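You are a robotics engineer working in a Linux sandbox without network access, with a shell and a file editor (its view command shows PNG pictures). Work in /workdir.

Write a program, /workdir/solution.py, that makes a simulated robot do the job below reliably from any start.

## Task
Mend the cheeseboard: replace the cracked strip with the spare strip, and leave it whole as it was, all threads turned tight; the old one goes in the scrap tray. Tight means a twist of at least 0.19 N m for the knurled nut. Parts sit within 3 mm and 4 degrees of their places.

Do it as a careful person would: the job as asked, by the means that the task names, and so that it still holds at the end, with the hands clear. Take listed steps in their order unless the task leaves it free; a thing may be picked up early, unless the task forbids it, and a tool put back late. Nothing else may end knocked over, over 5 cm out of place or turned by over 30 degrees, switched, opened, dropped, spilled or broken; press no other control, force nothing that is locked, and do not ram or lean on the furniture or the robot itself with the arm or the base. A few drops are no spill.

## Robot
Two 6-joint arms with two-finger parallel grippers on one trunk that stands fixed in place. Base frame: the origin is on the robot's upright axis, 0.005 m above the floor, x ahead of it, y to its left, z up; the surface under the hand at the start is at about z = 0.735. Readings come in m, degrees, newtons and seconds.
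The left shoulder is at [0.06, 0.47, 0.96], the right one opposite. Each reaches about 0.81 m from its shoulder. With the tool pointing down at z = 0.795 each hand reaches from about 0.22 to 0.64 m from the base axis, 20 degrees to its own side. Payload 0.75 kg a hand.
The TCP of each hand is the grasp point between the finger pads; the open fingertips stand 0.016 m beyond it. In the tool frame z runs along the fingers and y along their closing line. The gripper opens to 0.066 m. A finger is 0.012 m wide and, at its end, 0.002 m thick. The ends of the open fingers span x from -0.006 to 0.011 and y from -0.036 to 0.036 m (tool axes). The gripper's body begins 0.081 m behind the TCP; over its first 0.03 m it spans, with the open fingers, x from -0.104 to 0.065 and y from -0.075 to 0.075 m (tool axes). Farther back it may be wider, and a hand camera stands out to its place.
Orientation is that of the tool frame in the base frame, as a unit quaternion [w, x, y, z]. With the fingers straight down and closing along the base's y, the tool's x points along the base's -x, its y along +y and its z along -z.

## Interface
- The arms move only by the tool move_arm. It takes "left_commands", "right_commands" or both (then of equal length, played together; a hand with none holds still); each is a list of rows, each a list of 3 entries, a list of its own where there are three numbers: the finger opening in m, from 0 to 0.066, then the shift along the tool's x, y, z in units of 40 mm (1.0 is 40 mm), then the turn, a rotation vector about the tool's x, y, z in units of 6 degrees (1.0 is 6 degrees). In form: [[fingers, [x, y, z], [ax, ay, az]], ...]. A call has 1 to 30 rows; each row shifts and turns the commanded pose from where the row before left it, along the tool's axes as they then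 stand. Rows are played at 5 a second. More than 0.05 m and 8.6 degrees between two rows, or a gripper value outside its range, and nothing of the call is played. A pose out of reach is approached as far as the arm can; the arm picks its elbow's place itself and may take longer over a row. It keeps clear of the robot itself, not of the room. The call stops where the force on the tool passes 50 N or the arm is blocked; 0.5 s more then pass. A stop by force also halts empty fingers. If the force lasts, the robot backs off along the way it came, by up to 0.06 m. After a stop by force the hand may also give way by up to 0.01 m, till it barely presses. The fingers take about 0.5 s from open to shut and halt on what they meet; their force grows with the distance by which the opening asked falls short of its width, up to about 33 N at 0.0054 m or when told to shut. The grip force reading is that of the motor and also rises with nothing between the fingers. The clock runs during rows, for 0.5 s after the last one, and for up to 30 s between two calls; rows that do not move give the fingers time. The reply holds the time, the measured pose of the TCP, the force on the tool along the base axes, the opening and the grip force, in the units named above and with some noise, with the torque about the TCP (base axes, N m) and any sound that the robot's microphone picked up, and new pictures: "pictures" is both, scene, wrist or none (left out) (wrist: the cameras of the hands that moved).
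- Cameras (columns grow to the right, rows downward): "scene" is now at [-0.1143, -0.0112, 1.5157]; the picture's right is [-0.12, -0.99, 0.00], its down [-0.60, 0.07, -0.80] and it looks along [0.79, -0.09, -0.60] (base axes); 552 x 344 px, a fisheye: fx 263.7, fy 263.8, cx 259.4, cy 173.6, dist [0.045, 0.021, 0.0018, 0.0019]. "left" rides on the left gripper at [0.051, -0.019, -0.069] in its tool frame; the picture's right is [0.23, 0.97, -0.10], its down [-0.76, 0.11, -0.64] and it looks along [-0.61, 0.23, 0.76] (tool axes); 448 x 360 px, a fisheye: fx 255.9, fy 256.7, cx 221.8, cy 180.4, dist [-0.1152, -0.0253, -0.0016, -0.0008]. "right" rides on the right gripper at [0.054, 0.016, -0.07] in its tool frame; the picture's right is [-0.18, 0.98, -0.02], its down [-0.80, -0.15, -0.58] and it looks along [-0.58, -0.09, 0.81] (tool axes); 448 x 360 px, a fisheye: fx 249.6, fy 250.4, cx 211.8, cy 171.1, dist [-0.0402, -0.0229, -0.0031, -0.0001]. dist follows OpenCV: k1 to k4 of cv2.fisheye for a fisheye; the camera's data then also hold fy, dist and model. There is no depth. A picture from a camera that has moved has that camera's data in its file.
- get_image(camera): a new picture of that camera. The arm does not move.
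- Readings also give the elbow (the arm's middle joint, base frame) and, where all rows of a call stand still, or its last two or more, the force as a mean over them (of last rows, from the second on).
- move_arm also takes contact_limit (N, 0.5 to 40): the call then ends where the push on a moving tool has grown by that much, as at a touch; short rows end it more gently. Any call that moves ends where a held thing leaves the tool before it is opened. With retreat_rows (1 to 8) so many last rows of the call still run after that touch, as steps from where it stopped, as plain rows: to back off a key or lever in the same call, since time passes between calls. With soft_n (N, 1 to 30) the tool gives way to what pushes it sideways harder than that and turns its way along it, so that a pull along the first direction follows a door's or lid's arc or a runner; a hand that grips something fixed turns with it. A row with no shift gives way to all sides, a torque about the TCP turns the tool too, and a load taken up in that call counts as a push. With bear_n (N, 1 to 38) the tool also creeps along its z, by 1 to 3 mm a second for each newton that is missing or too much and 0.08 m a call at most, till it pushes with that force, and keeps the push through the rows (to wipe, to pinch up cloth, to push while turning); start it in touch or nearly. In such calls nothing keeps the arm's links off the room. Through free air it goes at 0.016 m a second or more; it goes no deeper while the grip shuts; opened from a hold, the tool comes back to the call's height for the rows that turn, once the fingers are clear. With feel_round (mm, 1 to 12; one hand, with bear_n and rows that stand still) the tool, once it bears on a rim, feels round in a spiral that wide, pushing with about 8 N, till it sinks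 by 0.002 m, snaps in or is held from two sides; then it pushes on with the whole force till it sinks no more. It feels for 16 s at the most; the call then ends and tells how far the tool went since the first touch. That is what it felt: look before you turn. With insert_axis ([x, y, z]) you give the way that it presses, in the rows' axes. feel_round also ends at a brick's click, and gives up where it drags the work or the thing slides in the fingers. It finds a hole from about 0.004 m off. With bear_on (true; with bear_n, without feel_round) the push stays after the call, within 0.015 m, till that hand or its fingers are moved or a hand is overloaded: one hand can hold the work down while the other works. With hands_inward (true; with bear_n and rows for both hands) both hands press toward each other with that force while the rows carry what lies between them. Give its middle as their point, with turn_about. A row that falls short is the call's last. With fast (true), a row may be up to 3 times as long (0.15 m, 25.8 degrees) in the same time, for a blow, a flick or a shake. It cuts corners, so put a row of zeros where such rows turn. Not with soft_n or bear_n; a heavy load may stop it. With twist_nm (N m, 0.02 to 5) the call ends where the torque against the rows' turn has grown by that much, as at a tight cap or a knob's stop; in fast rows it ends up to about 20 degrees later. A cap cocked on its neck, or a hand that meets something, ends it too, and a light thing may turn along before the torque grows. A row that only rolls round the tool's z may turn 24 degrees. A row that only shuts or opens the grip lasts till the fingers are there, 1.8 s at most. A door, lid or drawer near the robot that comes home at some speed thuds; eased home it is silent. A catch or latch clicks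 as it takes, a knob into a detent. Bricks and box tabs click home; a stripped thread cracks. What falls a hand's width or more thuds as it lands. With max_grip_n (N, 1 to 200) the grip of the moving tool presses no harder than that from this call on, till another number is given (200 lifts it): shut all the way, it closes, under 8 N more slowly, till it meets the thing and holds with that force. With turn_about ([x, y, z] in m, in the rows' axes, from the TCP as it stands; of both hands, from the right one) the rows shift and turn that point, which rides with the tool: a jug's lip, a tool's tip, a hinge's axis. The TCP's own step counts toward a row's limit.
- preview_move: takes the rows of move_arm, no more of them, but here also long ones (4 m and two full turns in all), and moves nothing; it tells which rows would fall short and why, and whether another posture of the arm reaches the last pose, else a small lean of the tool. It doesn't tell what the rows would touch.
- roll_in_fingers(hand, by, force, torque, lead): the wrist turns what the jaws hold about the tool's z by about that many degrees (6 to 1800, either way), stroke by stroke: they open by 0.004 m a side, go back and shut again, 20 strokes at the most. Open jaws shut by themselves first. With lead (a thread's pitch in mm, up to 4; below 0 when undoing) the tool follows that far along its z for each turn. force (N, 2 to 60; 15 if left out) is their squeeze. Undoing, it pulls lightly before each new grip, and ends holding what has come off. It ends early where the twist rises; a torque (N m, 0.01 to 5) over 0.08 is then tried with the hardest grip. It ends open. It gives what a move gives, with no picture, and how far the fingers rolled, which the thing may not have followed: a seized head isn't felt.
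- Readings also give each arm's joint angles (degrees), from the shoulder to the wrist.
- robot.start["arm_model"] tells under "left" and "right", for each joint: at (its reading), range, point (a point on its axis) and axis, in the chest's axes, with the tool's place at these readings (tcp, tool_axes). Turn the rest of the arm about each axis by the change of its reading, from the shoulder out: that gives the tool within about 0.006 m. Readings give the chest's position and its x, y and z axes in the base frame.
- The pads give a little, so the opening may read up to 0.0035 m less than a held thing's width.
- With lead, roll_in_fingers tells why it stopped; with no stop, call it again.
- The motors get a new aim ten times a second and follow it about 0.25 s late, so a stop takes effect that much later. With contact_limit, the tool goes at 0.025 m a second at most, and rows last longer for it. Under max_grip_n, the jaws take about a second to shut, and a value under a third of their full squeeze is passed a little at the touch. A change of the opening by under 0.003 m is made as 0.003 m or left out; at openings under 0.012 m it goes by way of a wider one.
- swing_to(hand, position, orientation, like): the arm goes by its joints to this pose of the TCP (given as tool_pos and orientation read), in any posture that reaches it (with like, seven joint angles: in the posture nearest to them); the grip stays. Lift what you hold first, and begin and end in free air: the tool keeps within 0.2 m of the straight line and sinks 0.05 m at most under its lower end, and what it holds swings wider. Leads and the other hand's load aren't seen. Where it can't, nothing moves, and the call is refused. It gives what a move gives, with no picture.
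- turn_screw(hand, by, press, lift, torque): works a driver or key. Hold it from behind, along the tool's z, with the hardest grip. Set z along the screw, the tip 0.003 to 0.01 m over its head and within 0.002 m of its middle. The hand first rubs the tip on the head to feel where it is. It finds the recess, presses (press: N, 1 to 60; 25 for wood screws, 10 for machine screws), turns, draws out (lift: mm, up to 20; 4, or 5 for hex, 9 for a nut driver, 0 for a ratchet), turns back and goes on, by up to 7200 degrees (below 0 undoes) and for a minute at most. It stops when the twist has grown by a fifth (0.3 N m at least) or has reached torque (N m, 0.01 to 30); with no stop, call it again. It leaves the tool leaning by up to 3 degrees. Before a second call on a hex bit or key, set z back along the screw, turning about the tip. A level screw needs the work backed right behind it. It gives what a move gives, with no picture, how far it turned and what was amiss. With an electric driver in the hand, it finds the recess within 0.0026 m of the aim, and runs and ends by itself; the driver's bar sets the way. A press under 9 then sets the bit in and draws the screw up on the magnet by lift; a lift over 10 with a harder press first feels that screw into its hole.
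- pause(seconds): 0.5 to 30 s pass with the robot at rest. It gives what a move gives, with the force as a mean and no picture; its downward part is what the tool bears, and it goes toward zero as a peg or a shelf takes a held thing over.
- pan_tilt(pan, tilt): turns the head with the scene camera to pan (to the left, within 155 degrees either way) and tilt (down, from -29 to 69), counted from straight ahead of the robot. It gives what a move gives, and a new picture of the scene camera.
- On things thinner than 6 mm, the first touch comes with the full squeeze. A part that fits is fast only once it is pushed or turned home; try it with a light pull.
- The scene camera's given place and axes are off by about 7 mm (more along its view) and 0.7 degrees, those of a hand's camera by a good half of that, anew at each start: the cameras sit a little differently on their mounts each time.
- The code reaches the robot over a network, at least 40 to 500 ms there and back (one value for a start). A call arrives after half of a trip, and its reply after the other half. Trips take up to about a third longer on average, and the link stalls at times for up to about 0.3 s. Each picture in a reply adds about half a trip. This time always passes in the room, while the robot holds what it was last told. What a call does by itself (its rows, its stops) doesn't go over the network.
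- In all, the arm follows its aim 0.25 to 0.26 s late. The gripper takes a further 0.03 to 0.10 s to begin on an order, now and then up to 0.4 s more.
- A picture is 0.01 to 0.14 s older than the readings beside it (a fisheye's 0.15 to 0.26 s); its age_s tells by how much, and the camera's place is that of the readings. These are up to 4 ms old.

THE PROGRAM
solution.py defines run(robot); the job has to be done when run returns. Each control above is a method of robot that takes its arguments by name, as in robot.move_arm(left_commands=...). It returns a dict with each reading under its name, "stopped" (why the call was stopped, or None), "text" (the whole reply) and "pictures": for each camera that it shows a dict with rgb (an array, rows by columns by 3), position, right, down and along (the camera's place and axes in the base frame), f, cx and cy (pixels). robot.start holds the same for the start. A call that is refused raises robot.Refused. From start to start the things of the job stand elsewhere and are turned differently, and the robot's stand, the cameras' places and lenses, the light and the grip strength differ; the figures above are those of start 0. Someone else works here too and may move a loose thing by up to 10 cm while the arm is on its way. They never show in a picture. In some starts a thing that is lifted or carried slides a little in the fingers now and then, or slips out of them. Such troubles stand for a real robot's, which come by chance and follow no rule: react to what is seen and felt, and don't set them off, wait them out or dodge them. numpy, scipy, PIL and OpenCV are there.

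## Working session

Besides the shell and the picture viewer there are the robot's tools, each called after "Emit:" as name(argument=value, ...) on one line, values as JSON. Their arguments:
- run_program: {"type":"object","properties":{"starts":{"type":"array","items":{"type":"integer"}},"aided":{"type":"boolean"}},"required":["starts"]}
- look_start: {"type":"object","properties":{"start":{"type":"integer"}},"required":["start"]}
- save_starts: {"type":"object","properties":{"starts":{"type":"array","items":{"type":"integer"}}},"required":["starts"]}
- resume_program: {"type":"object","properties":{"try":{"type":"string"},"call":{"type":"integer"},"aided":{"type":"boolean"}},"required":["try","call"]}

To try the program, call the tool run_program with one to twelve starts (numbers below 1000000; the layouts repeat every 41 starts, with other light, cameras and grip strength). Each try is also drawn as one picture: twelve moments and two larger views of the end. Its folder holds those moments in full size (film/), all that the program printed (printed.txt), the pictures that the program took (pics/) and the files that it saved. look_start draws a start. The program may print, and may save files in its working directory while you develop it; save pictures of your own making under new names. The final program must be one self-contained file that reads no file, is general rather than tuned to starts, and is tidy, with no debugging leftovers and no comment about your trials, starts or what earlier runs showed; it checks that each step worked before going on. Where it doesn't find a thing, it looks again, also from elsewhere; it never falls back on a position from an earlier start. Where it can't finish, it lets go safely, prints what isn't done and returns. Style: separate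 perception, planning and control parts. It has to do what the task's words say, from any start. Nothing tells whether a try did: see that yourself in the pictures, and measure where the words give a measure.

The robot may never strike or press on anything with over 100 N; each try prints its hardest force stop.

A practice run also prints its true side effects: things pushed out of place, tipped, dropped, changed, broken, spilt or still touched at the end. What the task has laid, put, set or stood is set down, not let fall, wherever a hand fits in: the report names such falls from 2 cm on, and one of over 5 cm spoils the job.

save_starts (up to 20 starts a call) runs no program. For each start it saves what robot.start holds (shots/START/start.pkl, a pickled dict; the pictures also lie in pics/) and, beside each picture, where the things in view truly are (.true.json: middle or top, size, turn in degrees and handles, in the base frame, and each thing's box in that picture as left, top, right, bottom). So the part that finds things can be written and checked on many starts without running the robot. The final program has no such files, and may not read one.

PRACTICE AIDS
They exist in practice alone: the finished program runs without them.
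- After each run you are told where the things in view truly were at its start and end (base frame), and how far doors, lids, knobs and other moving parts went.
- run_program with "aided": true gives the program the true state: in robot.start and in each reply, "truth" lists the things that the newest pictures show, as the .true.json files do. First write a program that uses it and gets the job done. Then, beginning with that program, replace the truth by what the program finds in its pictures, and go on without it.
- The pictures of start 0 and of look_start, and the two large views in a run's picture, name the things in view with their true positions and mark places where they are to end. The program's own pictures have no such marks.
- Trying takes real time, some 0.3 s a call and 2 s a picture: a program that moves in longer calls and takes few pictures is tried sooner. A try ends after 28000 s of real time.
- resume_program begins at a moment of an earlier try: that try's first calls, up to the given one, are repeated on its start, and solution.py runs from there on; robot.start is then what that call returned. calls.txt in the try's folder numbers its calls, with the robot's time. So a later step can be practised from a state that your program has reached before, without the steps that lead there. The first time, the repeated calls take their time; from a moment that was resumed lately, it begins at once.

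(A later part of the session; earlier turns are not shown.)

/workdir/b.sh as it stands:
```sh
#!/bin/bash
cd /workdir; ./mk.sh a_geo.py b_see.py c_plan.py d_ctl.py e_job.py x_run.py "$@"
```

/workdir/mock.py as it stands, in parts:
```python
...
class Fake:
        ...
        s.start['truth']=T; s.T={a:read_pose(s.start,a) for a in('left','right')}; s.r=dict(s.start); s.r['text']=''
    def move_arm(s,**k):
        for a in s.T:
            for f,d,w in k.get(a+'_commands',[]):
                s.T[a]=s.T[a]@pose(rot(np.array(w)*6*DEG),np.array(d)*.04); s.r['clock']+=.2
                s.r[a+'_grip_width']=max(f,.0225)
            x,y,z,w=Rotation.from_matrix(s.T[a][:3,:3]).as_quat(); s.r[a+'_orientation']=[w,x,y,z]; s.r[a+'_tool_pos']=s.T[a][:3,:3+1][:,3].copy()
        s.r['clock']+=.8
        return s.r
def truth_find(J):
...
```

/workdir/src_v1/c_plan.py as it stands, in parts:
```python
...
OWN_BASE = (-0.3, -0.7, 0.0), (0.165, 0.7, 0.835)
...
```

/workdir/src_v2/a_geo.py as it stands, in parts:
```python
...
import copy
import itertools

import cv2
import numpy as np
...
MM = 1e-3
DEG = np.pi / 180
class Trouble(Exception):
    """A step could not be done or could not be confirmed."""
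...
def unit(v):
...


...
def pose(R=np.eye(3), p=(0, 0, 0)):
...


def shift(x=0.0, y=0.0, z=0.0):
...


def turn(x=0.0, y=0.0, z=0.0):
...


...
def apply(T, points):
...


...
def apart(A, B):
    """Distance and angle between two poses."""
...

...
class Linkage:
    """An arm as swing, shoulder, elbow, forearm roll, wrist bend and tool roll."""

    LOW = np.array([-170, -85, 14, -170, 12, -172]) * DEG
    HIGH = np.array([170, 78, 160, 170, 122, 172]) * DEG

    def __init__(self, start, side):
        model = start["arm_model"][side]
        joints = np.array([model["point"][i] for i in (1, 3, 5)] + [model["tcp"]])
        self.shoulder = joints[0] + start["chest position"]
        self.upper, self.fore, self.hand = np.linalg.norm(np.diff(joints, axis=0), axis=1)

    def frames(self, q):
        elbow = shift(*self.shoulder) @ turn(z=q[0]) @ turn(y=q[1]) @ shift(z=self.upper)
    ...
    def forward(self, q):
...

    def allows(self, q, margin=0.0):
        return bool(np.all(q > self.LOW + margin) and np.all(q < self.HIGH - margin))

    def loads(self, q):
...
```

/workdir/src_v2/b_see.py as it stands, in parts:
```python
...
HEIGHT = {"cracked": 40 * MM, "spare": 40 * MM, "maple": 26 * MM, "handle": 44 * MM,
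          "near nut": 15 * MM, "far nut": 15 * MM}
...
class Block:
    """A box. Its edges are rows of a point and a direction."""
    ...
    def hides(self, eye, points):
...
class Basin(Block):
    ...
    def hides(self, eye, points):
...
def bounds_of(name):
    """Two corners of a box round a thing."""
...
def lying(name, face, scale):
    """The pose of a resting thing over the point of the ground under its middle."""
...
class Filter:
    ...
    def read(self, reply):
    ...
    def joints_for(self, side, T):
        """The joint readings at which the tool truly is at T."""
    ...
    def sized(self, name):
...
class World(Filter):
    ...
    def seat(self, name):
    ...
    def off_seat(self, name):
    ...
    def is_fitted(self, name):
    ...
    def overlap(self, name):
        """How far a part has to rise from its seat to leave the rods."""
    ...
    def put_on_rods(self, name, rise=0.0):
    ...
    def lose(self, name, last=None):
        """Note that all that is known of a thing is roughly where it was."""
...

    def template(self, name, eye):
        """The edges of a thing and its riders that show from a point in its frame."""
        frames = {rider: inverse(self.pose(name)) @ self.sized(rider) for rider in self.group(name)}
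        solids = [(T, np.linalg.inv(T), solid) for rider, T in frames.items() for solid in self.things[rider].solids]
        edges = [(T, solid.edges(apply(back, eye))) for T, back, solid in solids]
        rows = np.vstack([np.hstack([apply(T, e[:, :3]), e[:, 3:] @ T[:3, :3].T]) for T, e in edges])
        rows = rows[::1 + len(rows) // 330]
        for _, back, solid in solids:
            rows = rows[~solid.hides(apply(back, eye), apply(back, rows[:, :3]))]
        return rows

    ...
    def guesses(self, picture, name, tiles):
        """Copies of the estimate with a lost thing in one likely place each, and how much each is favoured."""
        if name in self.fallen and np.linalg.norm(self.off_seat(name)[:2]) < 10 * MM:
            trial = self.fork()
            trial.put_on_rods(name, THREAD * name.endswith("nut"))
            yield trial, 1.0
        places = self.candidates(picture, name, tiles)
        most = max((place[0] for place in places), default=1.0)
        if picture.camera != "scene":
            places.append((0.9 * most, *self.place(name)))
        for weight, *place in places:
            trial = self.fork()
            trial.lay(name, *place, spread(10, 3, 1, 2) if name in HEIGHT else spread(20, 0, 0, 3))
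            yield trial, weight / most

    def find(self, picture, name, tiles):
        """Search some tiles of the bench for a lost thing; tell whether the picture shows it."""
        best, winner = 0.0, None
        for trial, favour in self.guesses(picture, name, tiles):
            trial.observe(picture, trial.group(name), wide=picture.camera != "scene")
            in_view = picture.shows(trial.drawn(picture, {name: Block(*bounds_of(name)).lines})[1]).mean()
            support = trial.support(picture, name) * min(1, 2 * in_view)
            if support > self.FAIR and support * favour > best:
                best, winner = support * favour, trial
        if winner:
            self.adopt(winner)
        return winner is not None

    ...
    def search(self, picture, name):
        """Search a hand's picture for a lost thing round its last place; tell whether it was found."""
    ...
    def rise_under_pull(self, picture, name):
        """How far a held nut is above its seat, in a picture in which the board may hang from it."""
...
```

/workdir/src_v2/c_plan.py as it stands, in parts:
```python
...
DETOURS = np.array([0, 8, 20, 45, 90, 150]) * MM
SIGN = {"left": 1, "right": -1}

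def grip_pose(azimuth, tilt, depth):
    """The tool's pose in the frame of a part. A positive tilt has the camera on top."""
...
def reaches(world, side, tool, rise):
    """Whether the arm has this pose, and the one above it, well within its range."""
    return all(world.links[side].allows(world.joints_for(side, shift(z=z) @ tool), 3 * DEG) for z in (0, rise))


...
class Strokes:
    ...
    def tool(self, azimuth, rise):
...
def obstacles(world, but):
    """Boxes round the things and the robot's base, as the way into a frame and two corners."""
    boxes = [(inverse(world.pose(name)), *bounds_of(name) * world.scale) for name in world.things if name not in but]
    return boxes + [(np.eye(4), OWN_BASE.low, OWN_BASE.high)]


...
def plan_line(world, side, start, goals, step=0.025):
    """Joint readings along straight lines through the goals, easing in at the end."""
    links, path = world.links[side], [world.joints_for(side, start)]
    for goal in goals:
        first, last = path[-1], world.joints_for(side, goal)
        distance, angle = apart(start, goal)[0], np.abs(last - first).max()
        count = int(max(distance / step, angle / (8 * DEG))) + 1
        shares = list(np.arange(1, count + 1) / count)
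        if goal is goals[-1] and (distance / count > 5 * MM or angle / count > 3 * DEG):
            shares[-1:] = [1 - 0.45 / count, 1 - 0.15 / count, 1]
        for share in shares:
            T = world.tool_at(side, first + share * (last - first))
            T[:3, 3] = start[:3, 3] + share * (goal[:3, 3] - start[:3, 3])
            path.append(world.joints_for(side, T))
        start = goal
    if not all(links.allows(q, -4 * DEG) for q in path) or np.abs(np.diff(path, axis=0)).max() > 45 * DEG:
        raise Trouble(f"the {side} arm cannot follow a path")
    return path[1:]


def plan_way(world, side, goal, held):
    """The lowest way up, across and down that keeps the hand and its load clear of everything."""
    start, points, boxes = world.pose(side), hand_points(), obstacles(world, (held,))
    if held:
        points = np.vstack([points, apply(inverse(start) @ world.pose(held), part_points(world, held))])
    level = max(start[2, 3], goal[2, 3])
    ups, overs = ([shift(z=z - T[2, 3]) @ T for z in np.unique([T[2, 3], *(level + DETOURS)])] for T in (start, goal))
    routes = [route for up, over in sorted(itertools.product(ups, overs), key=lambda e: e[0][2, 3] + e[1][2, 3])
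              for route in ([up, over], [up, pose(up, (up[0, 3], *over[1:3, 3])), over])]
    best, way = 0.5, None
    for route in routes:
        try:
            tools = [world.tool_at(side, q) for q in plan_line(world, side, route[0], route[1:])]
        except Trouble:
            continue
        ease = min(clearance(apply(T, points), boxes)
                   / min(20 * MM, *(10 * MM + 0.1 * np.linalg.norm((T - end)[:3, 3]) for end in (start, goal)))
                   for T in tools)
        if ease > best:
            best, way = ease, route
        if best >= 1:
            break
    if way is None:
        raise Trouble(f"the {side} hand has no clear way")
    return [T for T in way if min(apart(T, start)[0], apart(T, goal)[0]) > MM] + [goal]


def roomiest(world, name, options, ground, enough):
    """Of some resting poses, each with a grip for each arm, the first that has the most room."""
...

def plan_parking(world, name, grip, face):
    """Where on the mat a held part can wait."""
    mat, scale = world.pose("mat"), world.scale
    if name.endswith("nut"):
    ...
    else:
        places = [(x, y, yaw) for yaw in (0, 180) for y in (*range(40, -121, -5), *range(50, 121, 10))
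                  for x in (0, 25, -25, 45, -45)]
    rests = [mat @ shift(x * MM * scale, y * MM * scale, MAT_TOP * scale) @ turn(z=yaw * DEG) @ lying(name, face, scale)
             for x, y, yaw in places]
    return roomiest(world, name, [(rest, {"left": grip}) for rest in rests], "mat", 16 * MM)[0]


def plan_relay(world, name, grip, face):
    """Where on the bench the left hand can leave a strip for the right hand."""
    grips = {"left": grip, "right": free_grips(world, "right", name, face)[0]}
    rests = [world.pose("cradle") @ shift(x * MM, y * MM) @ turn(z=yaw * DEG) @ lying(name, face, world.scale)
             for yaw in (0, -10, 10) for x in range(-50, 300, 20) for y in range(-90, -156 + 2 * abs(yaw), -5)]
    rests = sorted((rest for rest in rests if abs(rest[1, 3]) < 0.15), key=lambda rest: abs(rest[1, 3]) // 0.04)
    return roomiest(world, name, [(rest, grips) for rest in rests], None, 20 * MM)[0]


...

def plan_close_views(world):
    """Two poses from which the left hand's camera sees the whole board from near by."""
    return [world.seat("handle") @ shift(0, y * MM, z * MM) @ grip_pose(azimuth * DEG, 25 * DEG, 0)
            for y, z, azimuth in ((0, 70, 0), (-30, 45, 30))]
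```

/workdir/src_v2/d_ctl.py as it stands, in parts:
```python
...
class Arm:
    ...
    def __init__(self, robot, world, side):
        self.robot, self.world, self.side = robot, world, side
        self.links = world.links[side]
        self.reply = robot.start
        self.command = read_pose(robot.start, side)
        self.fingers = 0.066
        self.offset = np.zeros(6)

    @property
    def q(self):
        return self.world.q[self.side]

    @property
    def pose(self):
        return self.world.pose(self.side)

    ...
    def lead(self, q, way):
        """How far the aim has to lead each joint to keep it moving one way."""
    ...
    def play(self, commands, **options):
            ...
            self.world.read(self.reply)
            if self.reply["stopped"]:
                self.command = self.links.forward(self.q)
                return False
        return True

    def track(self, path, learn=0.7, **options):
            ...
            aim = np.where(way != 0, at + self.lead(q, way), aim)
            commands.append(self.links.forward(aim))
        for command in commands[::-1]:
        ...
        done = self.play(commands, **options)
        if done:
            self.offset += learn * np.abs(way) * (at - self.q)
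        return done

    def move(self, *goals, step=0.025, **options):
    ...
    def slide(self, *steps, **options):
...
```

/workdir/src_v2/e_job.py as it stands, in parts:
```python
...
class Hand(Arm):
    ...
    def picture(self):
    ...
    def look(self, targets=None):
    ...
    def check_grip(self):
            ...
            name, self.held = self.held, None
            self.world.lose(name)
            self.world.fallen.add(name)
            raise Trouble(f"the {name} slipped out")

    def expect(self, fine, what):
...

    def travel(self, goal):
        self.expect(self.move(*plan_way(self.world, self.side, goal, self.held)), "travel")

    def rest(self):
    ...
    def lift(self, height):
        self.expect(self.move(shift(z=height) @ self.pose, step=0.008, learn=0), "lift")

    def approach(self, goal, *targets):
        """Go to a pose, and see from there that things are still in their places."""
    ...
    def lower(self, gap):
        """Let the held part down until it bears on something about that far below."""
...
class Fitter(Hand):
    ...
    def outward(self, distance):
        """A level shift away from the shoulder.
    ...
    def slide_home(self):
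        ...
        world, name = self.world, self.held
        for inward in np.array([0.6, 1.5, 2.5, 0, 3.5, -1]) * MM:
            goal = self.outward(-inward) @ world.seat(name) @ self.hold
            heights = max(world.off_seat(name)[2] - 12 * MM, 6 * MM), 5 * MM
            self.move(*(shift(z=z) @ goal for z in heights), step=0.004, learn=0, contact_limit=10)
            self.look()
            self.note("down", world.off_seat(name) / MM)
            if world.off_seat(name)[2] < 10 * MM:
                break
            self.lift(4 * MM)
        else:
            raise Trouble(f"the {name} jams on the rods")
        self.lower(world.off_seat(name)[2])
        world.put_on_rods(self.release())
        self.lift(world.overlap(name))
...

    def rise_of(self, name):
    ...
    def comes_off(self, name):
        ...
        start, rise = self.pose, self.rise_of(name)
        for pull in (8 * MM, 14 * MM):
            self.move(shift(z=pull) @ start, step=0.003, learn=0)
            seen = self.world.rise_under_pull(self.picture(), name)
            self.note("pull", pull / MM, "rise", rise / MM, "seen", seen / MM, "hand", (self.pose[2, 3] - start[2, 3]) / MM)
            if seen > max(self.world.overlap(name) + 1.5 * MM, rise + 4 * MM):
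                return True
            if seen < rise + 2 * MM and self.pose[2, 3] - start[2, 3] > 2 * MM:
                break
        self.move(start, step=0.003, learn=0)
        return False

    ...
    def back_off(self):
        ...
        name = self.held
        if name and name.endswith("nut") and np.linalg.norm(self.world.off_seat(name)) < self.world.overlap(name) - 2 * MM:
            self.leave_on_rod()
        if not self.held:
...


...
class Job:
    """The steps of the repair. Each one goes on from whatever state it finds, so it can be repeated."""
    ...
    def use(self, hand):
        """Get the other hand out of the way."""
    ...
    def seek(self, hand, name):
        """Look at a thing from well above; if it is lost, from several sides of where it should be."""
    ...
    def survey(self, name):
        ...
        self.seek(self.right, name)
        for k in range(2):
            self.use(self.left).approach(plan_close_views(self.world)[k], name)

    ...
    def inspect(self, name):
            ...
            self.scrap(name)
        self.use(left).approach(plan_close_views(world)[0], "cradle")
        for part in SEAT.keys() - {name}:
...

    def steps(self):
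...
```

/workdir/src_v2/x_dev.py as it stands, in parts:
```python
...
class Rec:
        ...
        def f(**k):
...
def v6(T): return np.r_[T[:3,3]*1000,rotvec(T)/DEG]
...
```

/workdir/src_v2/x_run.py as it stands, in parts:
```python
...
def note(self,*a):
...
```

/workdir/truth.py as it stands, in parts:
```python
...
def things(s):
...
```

View /workdir/v/a.png

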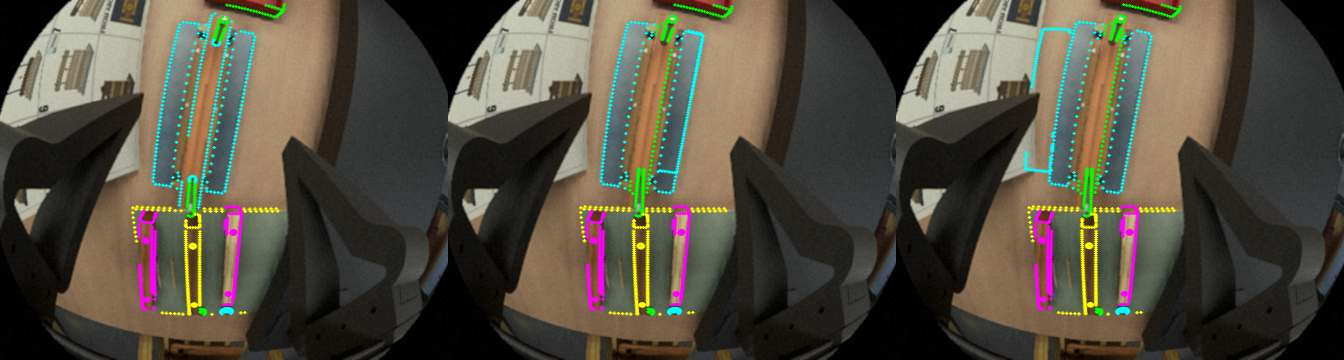

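```bash
cd /workdir; cat > v/ed.py <<'E'
def sub(f,a,b):
    p='/workdir/src/'+f; s=open(p).read(); assert s.count(a)==1,(f,s.count(a),a); open(p,'w').write(s.replace(a,b))
E
python3 - <<'E'
import sys; sys.path.insert(0,'/workdir/v')
from ed import sub
sub('a_geo.py','''    LOW = np.array([-170, -85, 14, -170, 12, -172]) * DEG
    HIGH = np.array([170, 78, 160, 170, 122, 172]) * DEG
''','''    LOW = np.array([-174.5, -90, 3.5, -174.5, 7, -174.5]) * DEG
    HIGH = np.array([174.5, 81, 165, 174.5, 125.5, 174.5]) * DEG
    EASE = np.array([7, 6, 13.5, 7, 7, 5.5]) * DEG
''')
sub('a_geo.py','''    def allows(self, q, margin=0.0):
        return bool(np.all(q > self.LOW + margin) and np.all(q < self.HIGH - margin))
''','''    def leeway(self, q):
        """How far each joint is from the nearer end of its range."""
        return np.minimum(q - self.LOW, self.HIGH - q)
''')
sub('c_plan.py','''    return all(world.links[side].allows(world.joints_for(side, shift(z=z) @ tool), 3 * DEG) for z in (0, rise))
''','''    links = world.links[side]
    return all(np.all(links.leeway(world.joints_for(side, shift(z=z) @ tool)) > links.EASE) for z in (0, rise))


def raised(world, side, tool, height):
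    """A pose that much higher, drawn in toward the shoulder as far as the arm's length demands."""
    inward = unit((world.links[side].shoulder - tool[:3, 3])[:2])
    for distance in np.linspace(0, height, 20):
        goal = shift(*inward * distance, height) @ tool
        if world.joints_for(side, goal)[2] > 10 * DEG:
            break
    return goal
''')
sub('c_plan.py','''    return boxes + [(np.eye(4), OWN_BASE.low, OWN_BASE.high)]''','''    pedestals = [(shift(*-links.shoulder), *PEDESTAL) for links in world.links.values()]
    return boxes + pedestals + [(np.eye(4), OWN_BASE.low, OWN_BASE.high)]''')
sub('c_plan.py','''Boxes round the things and the robot's base,''','''Boxes round the things and the robot's own body,''')
sub('c_plan.py','''SIGN = {''','''PEDESTAL = np.array([(-0.1, -0.08, -0.2), (0.12, 0.08, 0.04)])
SIGN = {''')
sub('c_plan.py','''    if not all(links.allows(q, -4 * DEG) for q in path) or np.abs(np.diff(path, axis=0)).max() > 45 * DEG:
''','''    leeway = links.leeway(np.array(path))
    if np.any(leeway < np.minimum(0, leeway[0] - DEG)) or np.abs(np.diff(path, axis=0)).max() > 45 * DEG:
''')
sub('c_plan.py','''    ups, overs = ([shift(z=z - T[2, 3]) @ T for z in np.unique([T[2, 3], *(level + DETOURS)])] for T in (start, goal))
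''','''    ups, overs = ([raised(world, side, T, z - T[2, 3]) for z in np.unique([T[2, 3], *(level + DETOURS)])]
                  for T in (start, goal))
''')
sub('c_plan.py','''def plan_parking(world, name, grip, face):
    """Where on the mat a held part can wait."""
''','''def bench_rests(world, name, face):
    """Resting poses on the bench in front of the cradle."""
    return [world.pose("cradle") @ shift(x * MM, y * MM) @ turn(z=yaw * DEG) @ lying(name, face, world.scale)
            for yaw in (0, -10, 10) for x in range(-50, 300, 20) for y in range(-90, -156 + 2 * abs(yaw), -5)]


def plan_parking(world, name, grip, face):
    """Where a held part can wait: on the mat or, failing that, on the bench."""
''')
sub('c_plan.py','''        places = [(x, y, yaw) for yaw in (0, 180) for y in (*range(40, -121, -5), *range(50, 121, 10))
                  for x in (0, 25, -25, 45, -45)]
''','''        places = [(x, y, 0) for y in (*range(40, -121, -5), 45, 50, 55) for x in (0, 25, -25, 45, -45)]
''')
sub('c_plan.py','''    return roomiest(world, name, [(rest, {"left": grip}) for rest in rests], "mat", 16 * MM)[0]
''','''    try:
        return roomiest(world, name, [(rest, {"left": grip}) for rest in rests], "mat", 16 * MM)[0]
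    except Trouble:
        return roomiest(world, name, [(rest, {"left": grip}) for rest in bench_rests(world, name, face)], None, 16 * MM)[0]
''')
sub('c_plan.py','''    rests = [world.pose("cradle") @ shift(x * MM, y * MM) @ turn(z=yaw * DEG) @ lying(name, face, world.scale)
             for yaw in (0, -10, 10) for x in range(-50, 300, 20) for y in range(-90, -156 + 2 * abs(yaw), -5)]
    rests = sorted((rest for rest in rests if abs(rest[1, 3]) < 0.15), key=lambda rest: abs(rest[1, 3]) // 0.04)
''','''    rests = [rest for rest in bench_rests(world, name, face) if abs(rest[1, 3]) < 0.15]
    rests.sort(key=lambda rest: abs(rest[1, 3]) // 0.04)
''')
# control
sub('d_ctl.py','''        self.offset = np.zeros(6)

''','''        self.offset = np.zeros(6)
        self.adrift = False

''')
sub('d_ctl.py','''            if self.reply["stopped"]:
                self.command = self.links.forward(self.q)
                return False
        return True
''','''            if self.reply["stopped"] and "measured one" in self.reply["stopped"]:
                self.command = self.links.forward(self.q)
            elif self.reply["stopped"]:
                self.command, self.adrift = min(some, key=lambda aim: apart(aim, self.links.forward(self.q))[0]), True
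            elif "out of reach" in self.reply["text"]:
                self.command, self.adrift = self.links.forward(self.q + self.lead(self.q, 0)), True
            if self.reply["stopped"]:
                return False
        return True

    def anchor(self):
        """Set the commanded pose afresh if the robot has changed it by an unknown amount."""
        if self.adrift:
            self.adrift = False
            x, y, z, w = Rotation.from_matrix(self.command[:3, :3]).as_quat().tolist()
            self.reply = self.robot.swing_to(hand=self.side, position=self.command[:3, 3].tolist(),
                                             orientation=[w, x, y, z], like=self.reply[self.side + "_joint angles"])
            self.world.read(self.reply)
''')
sub('d_ctl.py','''            commands.append(self.links.forward(aim))''','''            commands.append(self.links.forward(np.clip(aim, self.links.LOW, self.links.HIGH)))''')
sub('d_ctl.py','''            self.offset += learn * np.abs(way) * (at - self.q)''','''            self.offset = np.clip(self.offset + learn * np.abs(way) * (at - self.q), -2.5 * DEG, 2.5 * DEG)''')
E
grep -n "contact_limit" src/[a-e]_*.py
```

```text
src/e_job.py:182:            self.move(*(shift(z=z) @ goal for z in heights), step=0.004, learn=0, contact_limit=10)
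```

```bash
cd /workdir; python3 - <<'E'
import sys; sys.path.insert(0,'/workdir/v')
from ed import sub
sub('d_ctl.py','''            if self.reply["stopped"] and "measured one" in self.reply["stopped"]:
                self.command = self.links.forward(self.q)
            elif self.reply["stopped"]:
                self.command, self.adrift = min(some, key=lambda aim: apart(aim, self.links.forward(self.q))[0]), True
            elif "out of reach" in self.reply["text"]:
                self.command, self.adrift = self.links.forward(self.q + self.lead(self.q, 0)), True
            if self.reply["stopped"]:
                return False
        return True
''','''            if self.reply["stopped"]:
                self.note_stop(self.reply["stopped"], some)
                return False
            if "out of reach" in self.reply["text"]:
                self.command, self.adrift = self.links.forward(self.q + self.lead(self.q, 0)), True
        return True

    def note_stop(self, reason, aims):
        """Work out where a stop has left the commanded pose."""
        self.command, self.adrift = self.links.forward(self.q), "measured one" not in reason
        row = re.search(r"row (\\d+).*row's line", reason)
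        if row:
            before, aim = aims[:int(row[1]) + 1][-2:]
            way = unit((aim - before)[:3, 3])
            self.command = shift(*way * (way @ (self.command - aim)[:3, 3])) @ aim
''')
sub('d_ctl.py','''        if done:
''','''        if done and not self.adrift:
''')
sub('a_geo.py','import itertools\n','import itertools\nimport re\n')
sub('e_job.py','''    def travel(self, goal):
''','''    def travel(self, goal):
        self.anchor()
''')
sub('e_job.py','''self.move(shift(z=height) @ self.pose, step=0.008, learn=0), "lift")''','''self.move(raised(self.world, self.side, self.pose, height), step=0.008, learn=0), "lift")''')
sub('e_job.py','''            self.world.lose(name)
            self.world.fallen.add(name)
''','''            self.world.drop(name)
''')
sub('b_see.py','''    def template(self, name, eye):''','''    def is_on_rods(self, name, margin):
        """Whether a part is in line with the rods and at most that far above their ends."""
        x, y, z = self.off_seat(name)
        return np.hypot(x, y) < 8 * MM and z < self.overlap(name) + margin

    def drop(self, name):
        """Note that a part has left the fingers. One that the rods still guide falls back into its seat."""
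        if self.is_on_rods(name, -2 * MM):
            self.put_on_rods(name, self.off_seat(name)[2] * name.endswith("nut"))
        else:
            self.lose(name)
            self.fallen.add(name)

    def is_buried(self, name):
        """Whether a part's place runs through another thing."""
        low, high = bounds_of(name)
        core = apply(self.sized(name), Block(low + 5 * MM, high - 5 * MM).lines[:, :3])
        inside = {other: apply(np.linalg.inv(self.sized(other)), core) for other in self.known if other != name}
        return any(solid.hides(points + 0.1 * MM, points).any()
                   for other, points in inside.items() for solid in self.things[other].solids)

    def template(self, name, eye):''')
sub('b_see.py','''        if name in self.fallen and np.linalg.norm(self.off_seat(name)[:2]) < 10 * MM:
''','''        if name in self.fallen and self.is_on_rods(name, 0):
''')
sub('b_see.py','''            if support > self.FAIR and support * favour > best:
''','''            if support > self.FAIR and support * favour > best and not (name in HEIGHT and trial.is_buried(name)):
''')
sub('b_see.py','''        inside = {other: apply(np.linalg.inv(self.sized(other)), core) for other in self.known if other != name}
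''','''        others = [] if self.is_fitted(name) else set(self.known) - {name, "mat"}
        inside = {other: apply(np.linalg.inv(self.sized(other)), core) for other in others}
''')
sub('e_job.py','''        if name and name.endswith("nut") and np.linalg.norm(self.world.off_seat(name)) < self.world.overlap(name) - 2 * MM:
''','''        if name and name.endswith("nut") and self.world.is_on_rods(name, -2 * MM):
''')
sub('e_job.py','''        for pull in (8 * MM, 14 * MM):
            self.move(shift(z=pull) @ start, step=0.003, learn=0)
            seen = self.world.rise_under_pull(self.picture(), name)
            self.note("pull", pull / MM, "rise", rise / MM, "seen", seen / MM, "hand", (self.pose[2, 3] - start[2, 3]) / MM)
            if seen > max(self.world.overlap(name) + 1.5 * MM, rise + 4 * MM):
                return True
            if seen < rise + 2 * MM and self.pose[2, 3] - start[2, 3] > 2 * MM:
                break
''','''        self.move(raised(self.world, self.side, start, 8 * MM), step=0.003, learn=0)
        for _ in range(10):
            lifted = self.pose[2, 3] - start[2, 3]
            if lifted > 3 * MM:
                seen = self.world.rise_under_pull(self.picture(), name)
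                self.note("pull", _, "rise", rise / MM, "seen", seen / MM, "hand", lifted / MM)
                if seen > max(self.world.overlap(name) + 1.5 * MM, rise + 4 * MM):
                    return True
                if seen - rise < min(3 * MM, lifted - 2.5 * MM) or lifted > 12 * MM:
                    break
            self.expect(self.slide((0, 0, 3 * MM)), "pull")
''')
sub('e_job.py','''        for inward in np.array([0.6, 1.5, 2.5, 0, 3.5, -1]) * MM:
            goal = self.outward(-inward) @ world.seat(name) @ self.hold
            heights = max(world.off_seat(name)[2] - 12 * MM, 6 * MM), 5 * MM
            self.move(*(shift(z=z) @ goal for z in heights), step=0.004, learn=0, contact_limit=10)
            self.look()
            self.note("down", world.off_seat(name) / MM)
            if world.off_seat(name)[2] < 10 * MM:
                break
            self.lift(4 * MM)
        else:
            raise Trouble(f"the {name} jams on the rods")
        self.lower(world.off_seat(name)[2])
''','''        inward = [0.6, 1.5, 2.5, 0, 3.5, -1]
        while (rise := self.rise_of(name)) > 10 * MM:
            if not inward:
                raise Trouble(f"the {name} jams on the rods")
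            goal = self.outward(-inward[0] * MM) @ world.seat(name) @ self.hold
            heights = max(rise - 12 * MM, 6 * MM), 5 * MM
            self.move(*(shift(z=z) @ goal for z in heights), step=0.004, learn=0, contact_limit=10)
            self.look()
            self.note("down", world.off_seat(name) / MM)
            if self.rise_of(name) > max(10 * MM, rise - 4 * MM):
                del inward[0]
                self.lift(4 * MM)
        self.lower(rise)
''')
E
./b.sh; sed -i 's/^    def move_arm(s,\*\*k):/    def swing_to(s,**k): return s.r\n&/' mock.py; bash mockall.sh
```

```text
39
1 FAIL survey ['cradle'] the left hand has no clear way approach:50 travel:39 plan_way:153 36 11 1s 4 4 4 4 t12 [-50. -88.]
```

```bash
cd /workdir; cat > v/dm.py <<'E'
import sys; sys.path.insert(0,'/workdir'); sys.path.insert(0,'/workdir/src')
import mock,e_job,builtins
from mock import *
P=builtins.print
pw=e_job.plan_way
def plan_way(world,side,goal,held):
    try: return pw(world,side,goal,held)
    except Trouble:
        start=world.pose(side)
        P('q',world.q[side]/DEG,'goal',world.joints_for(side,goal)/DEG,v6(start),v6(goal)); raise
e_job.plan_way=plan_way
mock.INFO=[]; R=Rec(Fake(int(sys.argv[1]))); J=Job(R); truth_find(J)
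J.use(J.left).rest()
for n in J.world.LOOSE: J.seek(J.right if n=='tray' else J.left,n)
for i,(f,*a) in enumerate(J.steps()): f(*a)
E
OMP_NUM_THREADS=1 python3 v/dm.py 1 2>&1 | grep "^q"; cut -c1-200 v/m.txt
```

```text
q [ -39.79   25.76   74.98  -19.15   61.87 -130.29] goal [ -49.36   19.94   88.11   -2.1    47.02 -175.26] [ 398.62  114.24  997.57  120.81 -106.88   26.78] [363.41 108.39 972.57 148.28 -73.93  32.87]
0 ok 778 297 16s 4 4 4 4 t16 [-47. -92.] ne(0.49,0.48)25 fa(0.44,0.48)25 ha(0.50,0.35)17 ma(0.44,0.33)19 cr(0.39,0.07)25 sp(0.55,0.37)8 [0,330] [-40,108]
1 FAIL survey ['cradle'] the left hand has no clear way approach:50 travel:39 plan_way:153 36 11 1s 4 4 4 4 t12 [-50. -88.]
2 ok 672 244 16s 4 4 4 4 t12 [-54. -96.] ne(0.44,0.55)31 fa(0.40,0.55)18 ha(0.45,0.41)18 ma(0.38,0.41)18 cr(0.30,0.03)22 sp(0.50,0.43)6 [0,330] [0,330]
3 ok 681 246 16s 4 4 4 4 t12 [-56. -99.] ne(0.41,0.55)31 fa(0.37,0.55)18 ha(0.32,0.40)20 ma(0.42,0.40)11 cr(0.26,0.03)20 [0,330] [0,336]
4 ok 788 298 16s 4 4 4 4 t12 [-54. -96.] ne(0.41,0.43)24 fa(0.35,0.43)28 ha(0.43,0.29)18 ma(0.33,0.29)16 cr(0.31,0.03)22 sp(0.48,0.31)6 [0,330] [-40,108]
5 ok 687 272 17s 4 4 4 4 t12 [-53. -94.] ne(0.45,0.52)31 fa(0.40,0.52)17 ha(0.45,0.38)17 ma(0.38,0.38)18 cr(0.31,0.03)23 sp(0.50,0.40)6 [0,330] [-8,150]
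6 ok 680 245 17s 4 4 4 4 t12 [-52. -92.] ne(0.38,0.53)25 fa(0.34,0.53)17 ha(0.40,0.39)17 ma(0.33,0.39)17 cr(0.30,0.10)24 sp(0.45,0.42)9 [0,336] [0,336]
7 ok 773 289 16s 4 4 4 4 t12 [-53. -93.] ne(0.45,0.50)26 fa(0.39,0.50)27 ha(0.46,0.36)17 ma(0.36,0.34)17 cr(0.33,0.04)24 sp(0.51,0.38)5 [0,330] [-24,120]
8 ok 681 244 19s 4 4 4 4 t12 [-51. -90.] ne(0.37,0.52)25 fa(0.33,0.52)17 ha(0.38,0.38)16 ma(0.32,0.38)16 cr(0.27,-0.10)22 sp(0.43,0.41)5 [0,336] [0,336]
9 ok 707 268 18s 4 4 4 4 t12 [-53. -95.] ne(0.31,0.51)38 fa(0.34,0.28)21 ha(0.28,0.42)16 ma(0.35,0.45)7 cr(0.26,0.04)23 [0,330] [-8,174]
10 ok 786 288 16s 4 4 4 4 t12 [-56. -99.] ne(0.39,0.49)26 fa(0.33,0.49)25 ha(0.31,0.34)16 ma(0.40,0.34)12 cr(0.28,0.02)20 [0,330] [-24,132]
11 ok 772 286 17s 4 4 4 4 t12 [-55. -97.] ne(0.41,0.51)27 fa(0.35,0.51)28 ha(0.43,0.36)17 ma(0.33,0.36)16 cr(0.28,0.08)38 sp(0.48,0.39)6 [0,336] [-24,126]
12 ok 672 244 16s 4 4 4 4 t12 [-49. -88.] ne(0.42,0.54)28 fa(0.38,0.55)16 ha(0.42,0.41)17 ma(0.36,0.41)17 cr(0.30,0.07)25 sp(0.47,0.43)8 [0,330] [0,336]
13 ok 788 293 15s 4 4 4 4 t12 [ -56. -100.] ne(0.40,0.49)26 fa(0.34,0.49)24 ha(0.33,0.33)17 ma(0.27,0.30)20 cr(0.31,0.03)25 [0,330] [-40,120]
14 ok 683 245 16s 4 4 4 4 t12 [-54. -95.] ne(0.36,0.55)27 fa(0.32,0.55)18 ha(0.38,0.41)18 ma(0.32,0.40)18 cr(0.27,0.02)23 sp(0.43,0.43)6 [0,336] [0,336]
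15 ok 676 245 15s 4 4 4 4 t12 [-55. -98.] ne(0.44,0.55)32 fa(0.39,0.56)18 ha(0.35,0.41)17 ma(0.28,0.44)20 cr(0.30,0.11)21 [0,330] [0,330]
16 ok 682 245 15s 4 4 4 4 t12 [-54. -95.] ne(0.37,0.53)27 fa(0.33,0.53)18 ha(0.39,0.39)18 ma(0.32,0.39)18 cr(0.27,0.07)23 sp(0.44,0.42)6 [0,330] [0,336]
17 ok 760 276 13s 4 4 4 4 t12 [-51. -90.] ne(0.42,0.52)24 fa(0.36,0.51)25 ha(0.43,0.38)17 ma(0.37,0.36)16 cr(0.33,0.12)24 sp(0.48,0.41)9 [0,330] [-16,144]
18 ok 749 269 16s 4 4 4 4 t12 [-52. -93.] ne(0.46,0.52)30 fa(0.42,0.52)17 ha(0.46,0.38)17 ma(0.40,0.38)17 cr(0.31,0.03)21 sp(0.52,0.40)6 [0,330] [-16,162]
19 ok 775 290 16s 4 4 4 4 t12 [-51. -90.] ne(0.42,0.46)19 fa(0.37,0.45)23 ha(0.41,0.32)16 ma(0.34,0.31)16 cr(0.32,0.03)24 [0,330] [-32,120]
20 ok 790 309 15s 4 4 4 4 t12 [-51. -90.] ne(0.42,0.44)21 fa(0.37,0.44)26 ha(0.43,0.31)17 ma(0.37,0.28)17 cr(0.33,0.02)24 sp(0.49,0.33)9 [0,330] [-32,96]
21 ok 677 244 14s 4 4 4 4 t12 [-51. -91.] ne(0.42,0.56)29 fa(0.38,0.56)17 ha(0.44,0.43)16 ma(0.38,0.42)17 cr(0.30,0.08)23 sp(0.49,0.46)5 [0,336] [0,336]
22 ok 689 264 20s 4 4 4 4 t12 [-51. -90.] ne(0.40,0.48)25 fa(0.34,0.49)28 ha(0.39,0.35)17 ma(0.33,0.35)17 cr(0.27,0.12)19 sp(0.45,0.37)9 [0,330] [-8,186]
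23 ok 756 275 19s 4 4 4 4 t12 [-50. -89.] ne(0.38,0.50)20 fa(0.33,0.50)26 ha(0.40,0.37)17 ma(0.34,0.34)20 cr(0.31,0.04)24 sp(0.45,0.40)7 [0,330] [-16,144]
24 ok 807 311 16s 4 4 4 4 t12 [-55. -97.] ne(0.42,0.47)25 fa(0.37,0.47)28 ha(0.45,0.33)18 ma(0.35,0.32)16 cr(0.34,0.04)31 sp(0.50,0.36)7 [0,330] [-32,96]
25 ok 776 286 15s 4 4 4 4 t12 [-52. -92.] ne(0.40,0.49)23 fa(0.34,0.49)26 ha(0.42,0.36)16 ma(0.33,0.33)18 cr(0.34,0.03)24 sp(0.47,0.39)5 [0,330] [-32,132]
26 ok 780 293 16s 4 4 4 4 t12 [-52. -92.] ne(0.44,0.45)26 fa(0.39,0.45)27 ha(0.45,0.31)17 ma(0.36,0.29)19 cr(0.33,0.03)24 sp(0.51,0.33)6 [0,336] [-40,114]
27 ok 677 245 19s 4 4 4 4 t12 [-53. -94.] ne(0.37,0.62)30 fa(0.33,0.61)17 ha(0.40,0.48)17 ma(0.33,0.47)18 cr(0.31,0.03)24 sp(0.44,0.51)5 [0,330] [0,336]
28 ok 678 245 15s 4 4 4 4 t12 [-49. -87.] ne(0.35,0.50)21 fa(0.31,0.50)16 ha(0.37,0.37)16 ma(0.30,0.37)16 cr(0.28,0.02)25 sp(0.42,0.40)8 [0,336] [0,330]
29 ok 765 284 18s 4 4 4 4 t12 [-53. -95.] ne(0.48,0.50)30 fa(0.42,0.51)27 ha(0.48,0.36)17 ma(0.39,0.35)17 cr(0.31,0.03)20 sp(0.54,0.38)5 [0,330] [-24,126]
30 ok 773 286 18s 4 4 4 4 t12 [-54. -96.] ne(0.45,0.50)31 fa(0.40,0.50)28 ha(0.46,0.35)18 ma(0.37,0.36)16 cr(0.33,0.04)22 sp(0.52,0.38)6 [0,336] [-32,126]
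31 ok 687 247 17s 4 4 4 4 t12 [-56. -98.] ne(0.40,0.58)32 fa(0.35,0.58)18 ha(0.31,0.43)18 ma(0.41,0.43)13 cr(0.29,0.03)21 [0,330] [0,336]
32 ok 682 263 17s 4 4 4 4 t12 [-49. -87.] ne(0.45,0.49)27 fa(0.39,0.50)25 ha(0.44,0.36)16 ma(0.37,0.37)16 cr(0.29,0.08)25 sp(0.49,0.38)7 [0,330] [-8,186]
33 ok 778 286 13s 4 4 4 4 t12 [-55. -98.] ne(0.45,0.56)32 fa(0.39,0.56)28 ha(0.37,0.41)16 ma(0.30,0.43)19 cr(0.32,0.15)10 [0,330] [-24,132]
34 ok 672 244 16s 4 4 4 4 t12 [-54. -96.] ne(0.44,0.53)31 fa(0.39,0.54)18 ha(0.44,0.39)18 ma(0.37,0.39)18 cr(0.28,0.02)22 sp(0.49,0.41)7 [0,330] [0,330]
35 ok 691 246 14s 4 4 4 4 t12 [-56. -99.] ne(0.33,0.54)26 fa(0.28,0.54)18 ha(0.32,0.39)11 ma(0.26,0.39)5 cr(0.25,-0.13)16 [0,330] [0,330]
36 ok 782 293 15s 4 4 4 4 t12 [-52. -92.] ne(0.50,0.50)30 fa(0.45,0.50)27 ha(0.51,0.36)17 ma(0.42,0.35)16 cr(0.37,0.07)24 sp(0.56,0.38)5 [0,330] [-32,114]
37 ok 772 292 12s 4 4 4 4 t12 [-49. -87.] ne(0.42,0.47)17 fa(0.37,0.48)21 ha(0.40,0.32)20 ma(0.34,0.33)19 cr(0.33,0.04)25 [0,336] [-32,114]
38 ok 768 276 15s 4 4 4 4 t12 [-54. -96.] ne(0.40,0.51)27 fa(0.34,0.51)28 ha(0.42,0.36)18 ma(0.32,0.36)16 cr(0.31,0.04)22 sp(0.47,0.39)6 [0,336] [-24,144]
39 ok 677 244 17s 4 4 4 4 t12 [-50. -89.] ne(0.37,0.52)24 fa(0.33,0.52)16 ha(0.38,0.38)17 ma(0.31,0.38)17 cr(0.26,0.02)23 sp(0.43,0.41)7 [0,336] [0,336]
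```

```bash
cd /workdir; python3 - <<'E'
import sys; sys.path.insert(0,'/workdir/v')
from ed import sub
sub('c_plan.py','''def plan_close_views(world):
    """Two poses from which the left hand's camera sees the whole board from near by."""
    return [world.seat("handle") @ shift(0, y * MM, z * MM) @ grip_pose(azimuth * DEG, 25 * DEG, 0)
            for y, z, azimuth in ((0, 70, 0), (-30, 45, 30))]
''','''def plan_close_view(world, aside):
    """A pose from which the left hand's camera sees the whole board from near by, up to so many degrees aside."""
    for tilt, azimuth in itertools.product((25, 35, 45), range(aside, -1, -5)):
        view = world.seat("handle") @ shift(0, -aside * MM, (70 - 0.8 * aside) * MM) @ grip_pose(azimuth * DEG, tilt * DEG, 0)
        if reaches(world, "left", view, 0):
            return view
    raise Trouble("the board is out of reach")
''')
sub('e_job.py','''        for k in range(2):
            self.use(self.left).approach(plan_close_views(self.world)[k], name)''','''        for aside in (0, 30):
            self.use(self.left).approach(plan_close_view(self.world, aside), name)''')
sub('e_job.py','plan_close_views(world)[0]','plan_close_view(world, 0)')
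E
./b.sh; OMP_NUM_THREADS=1 python3 mock.py 1 35 | cut -c1-100
```

```text
1 ok 683 246 16s 4 4 4 4 t12 [-50. -88.] ne(0.35,0.50)22 fa(0.31,0.50)16 ha(0.37,0.37)17 ma(0.31,0.3
35 ok 691 246 17s 4 4 4 4 t12 [-56. -99.] ne(0.33,0.54)26 fa(0.28,0.54)18 ha(0.32,0.39)11 ma(0.26,0.
```

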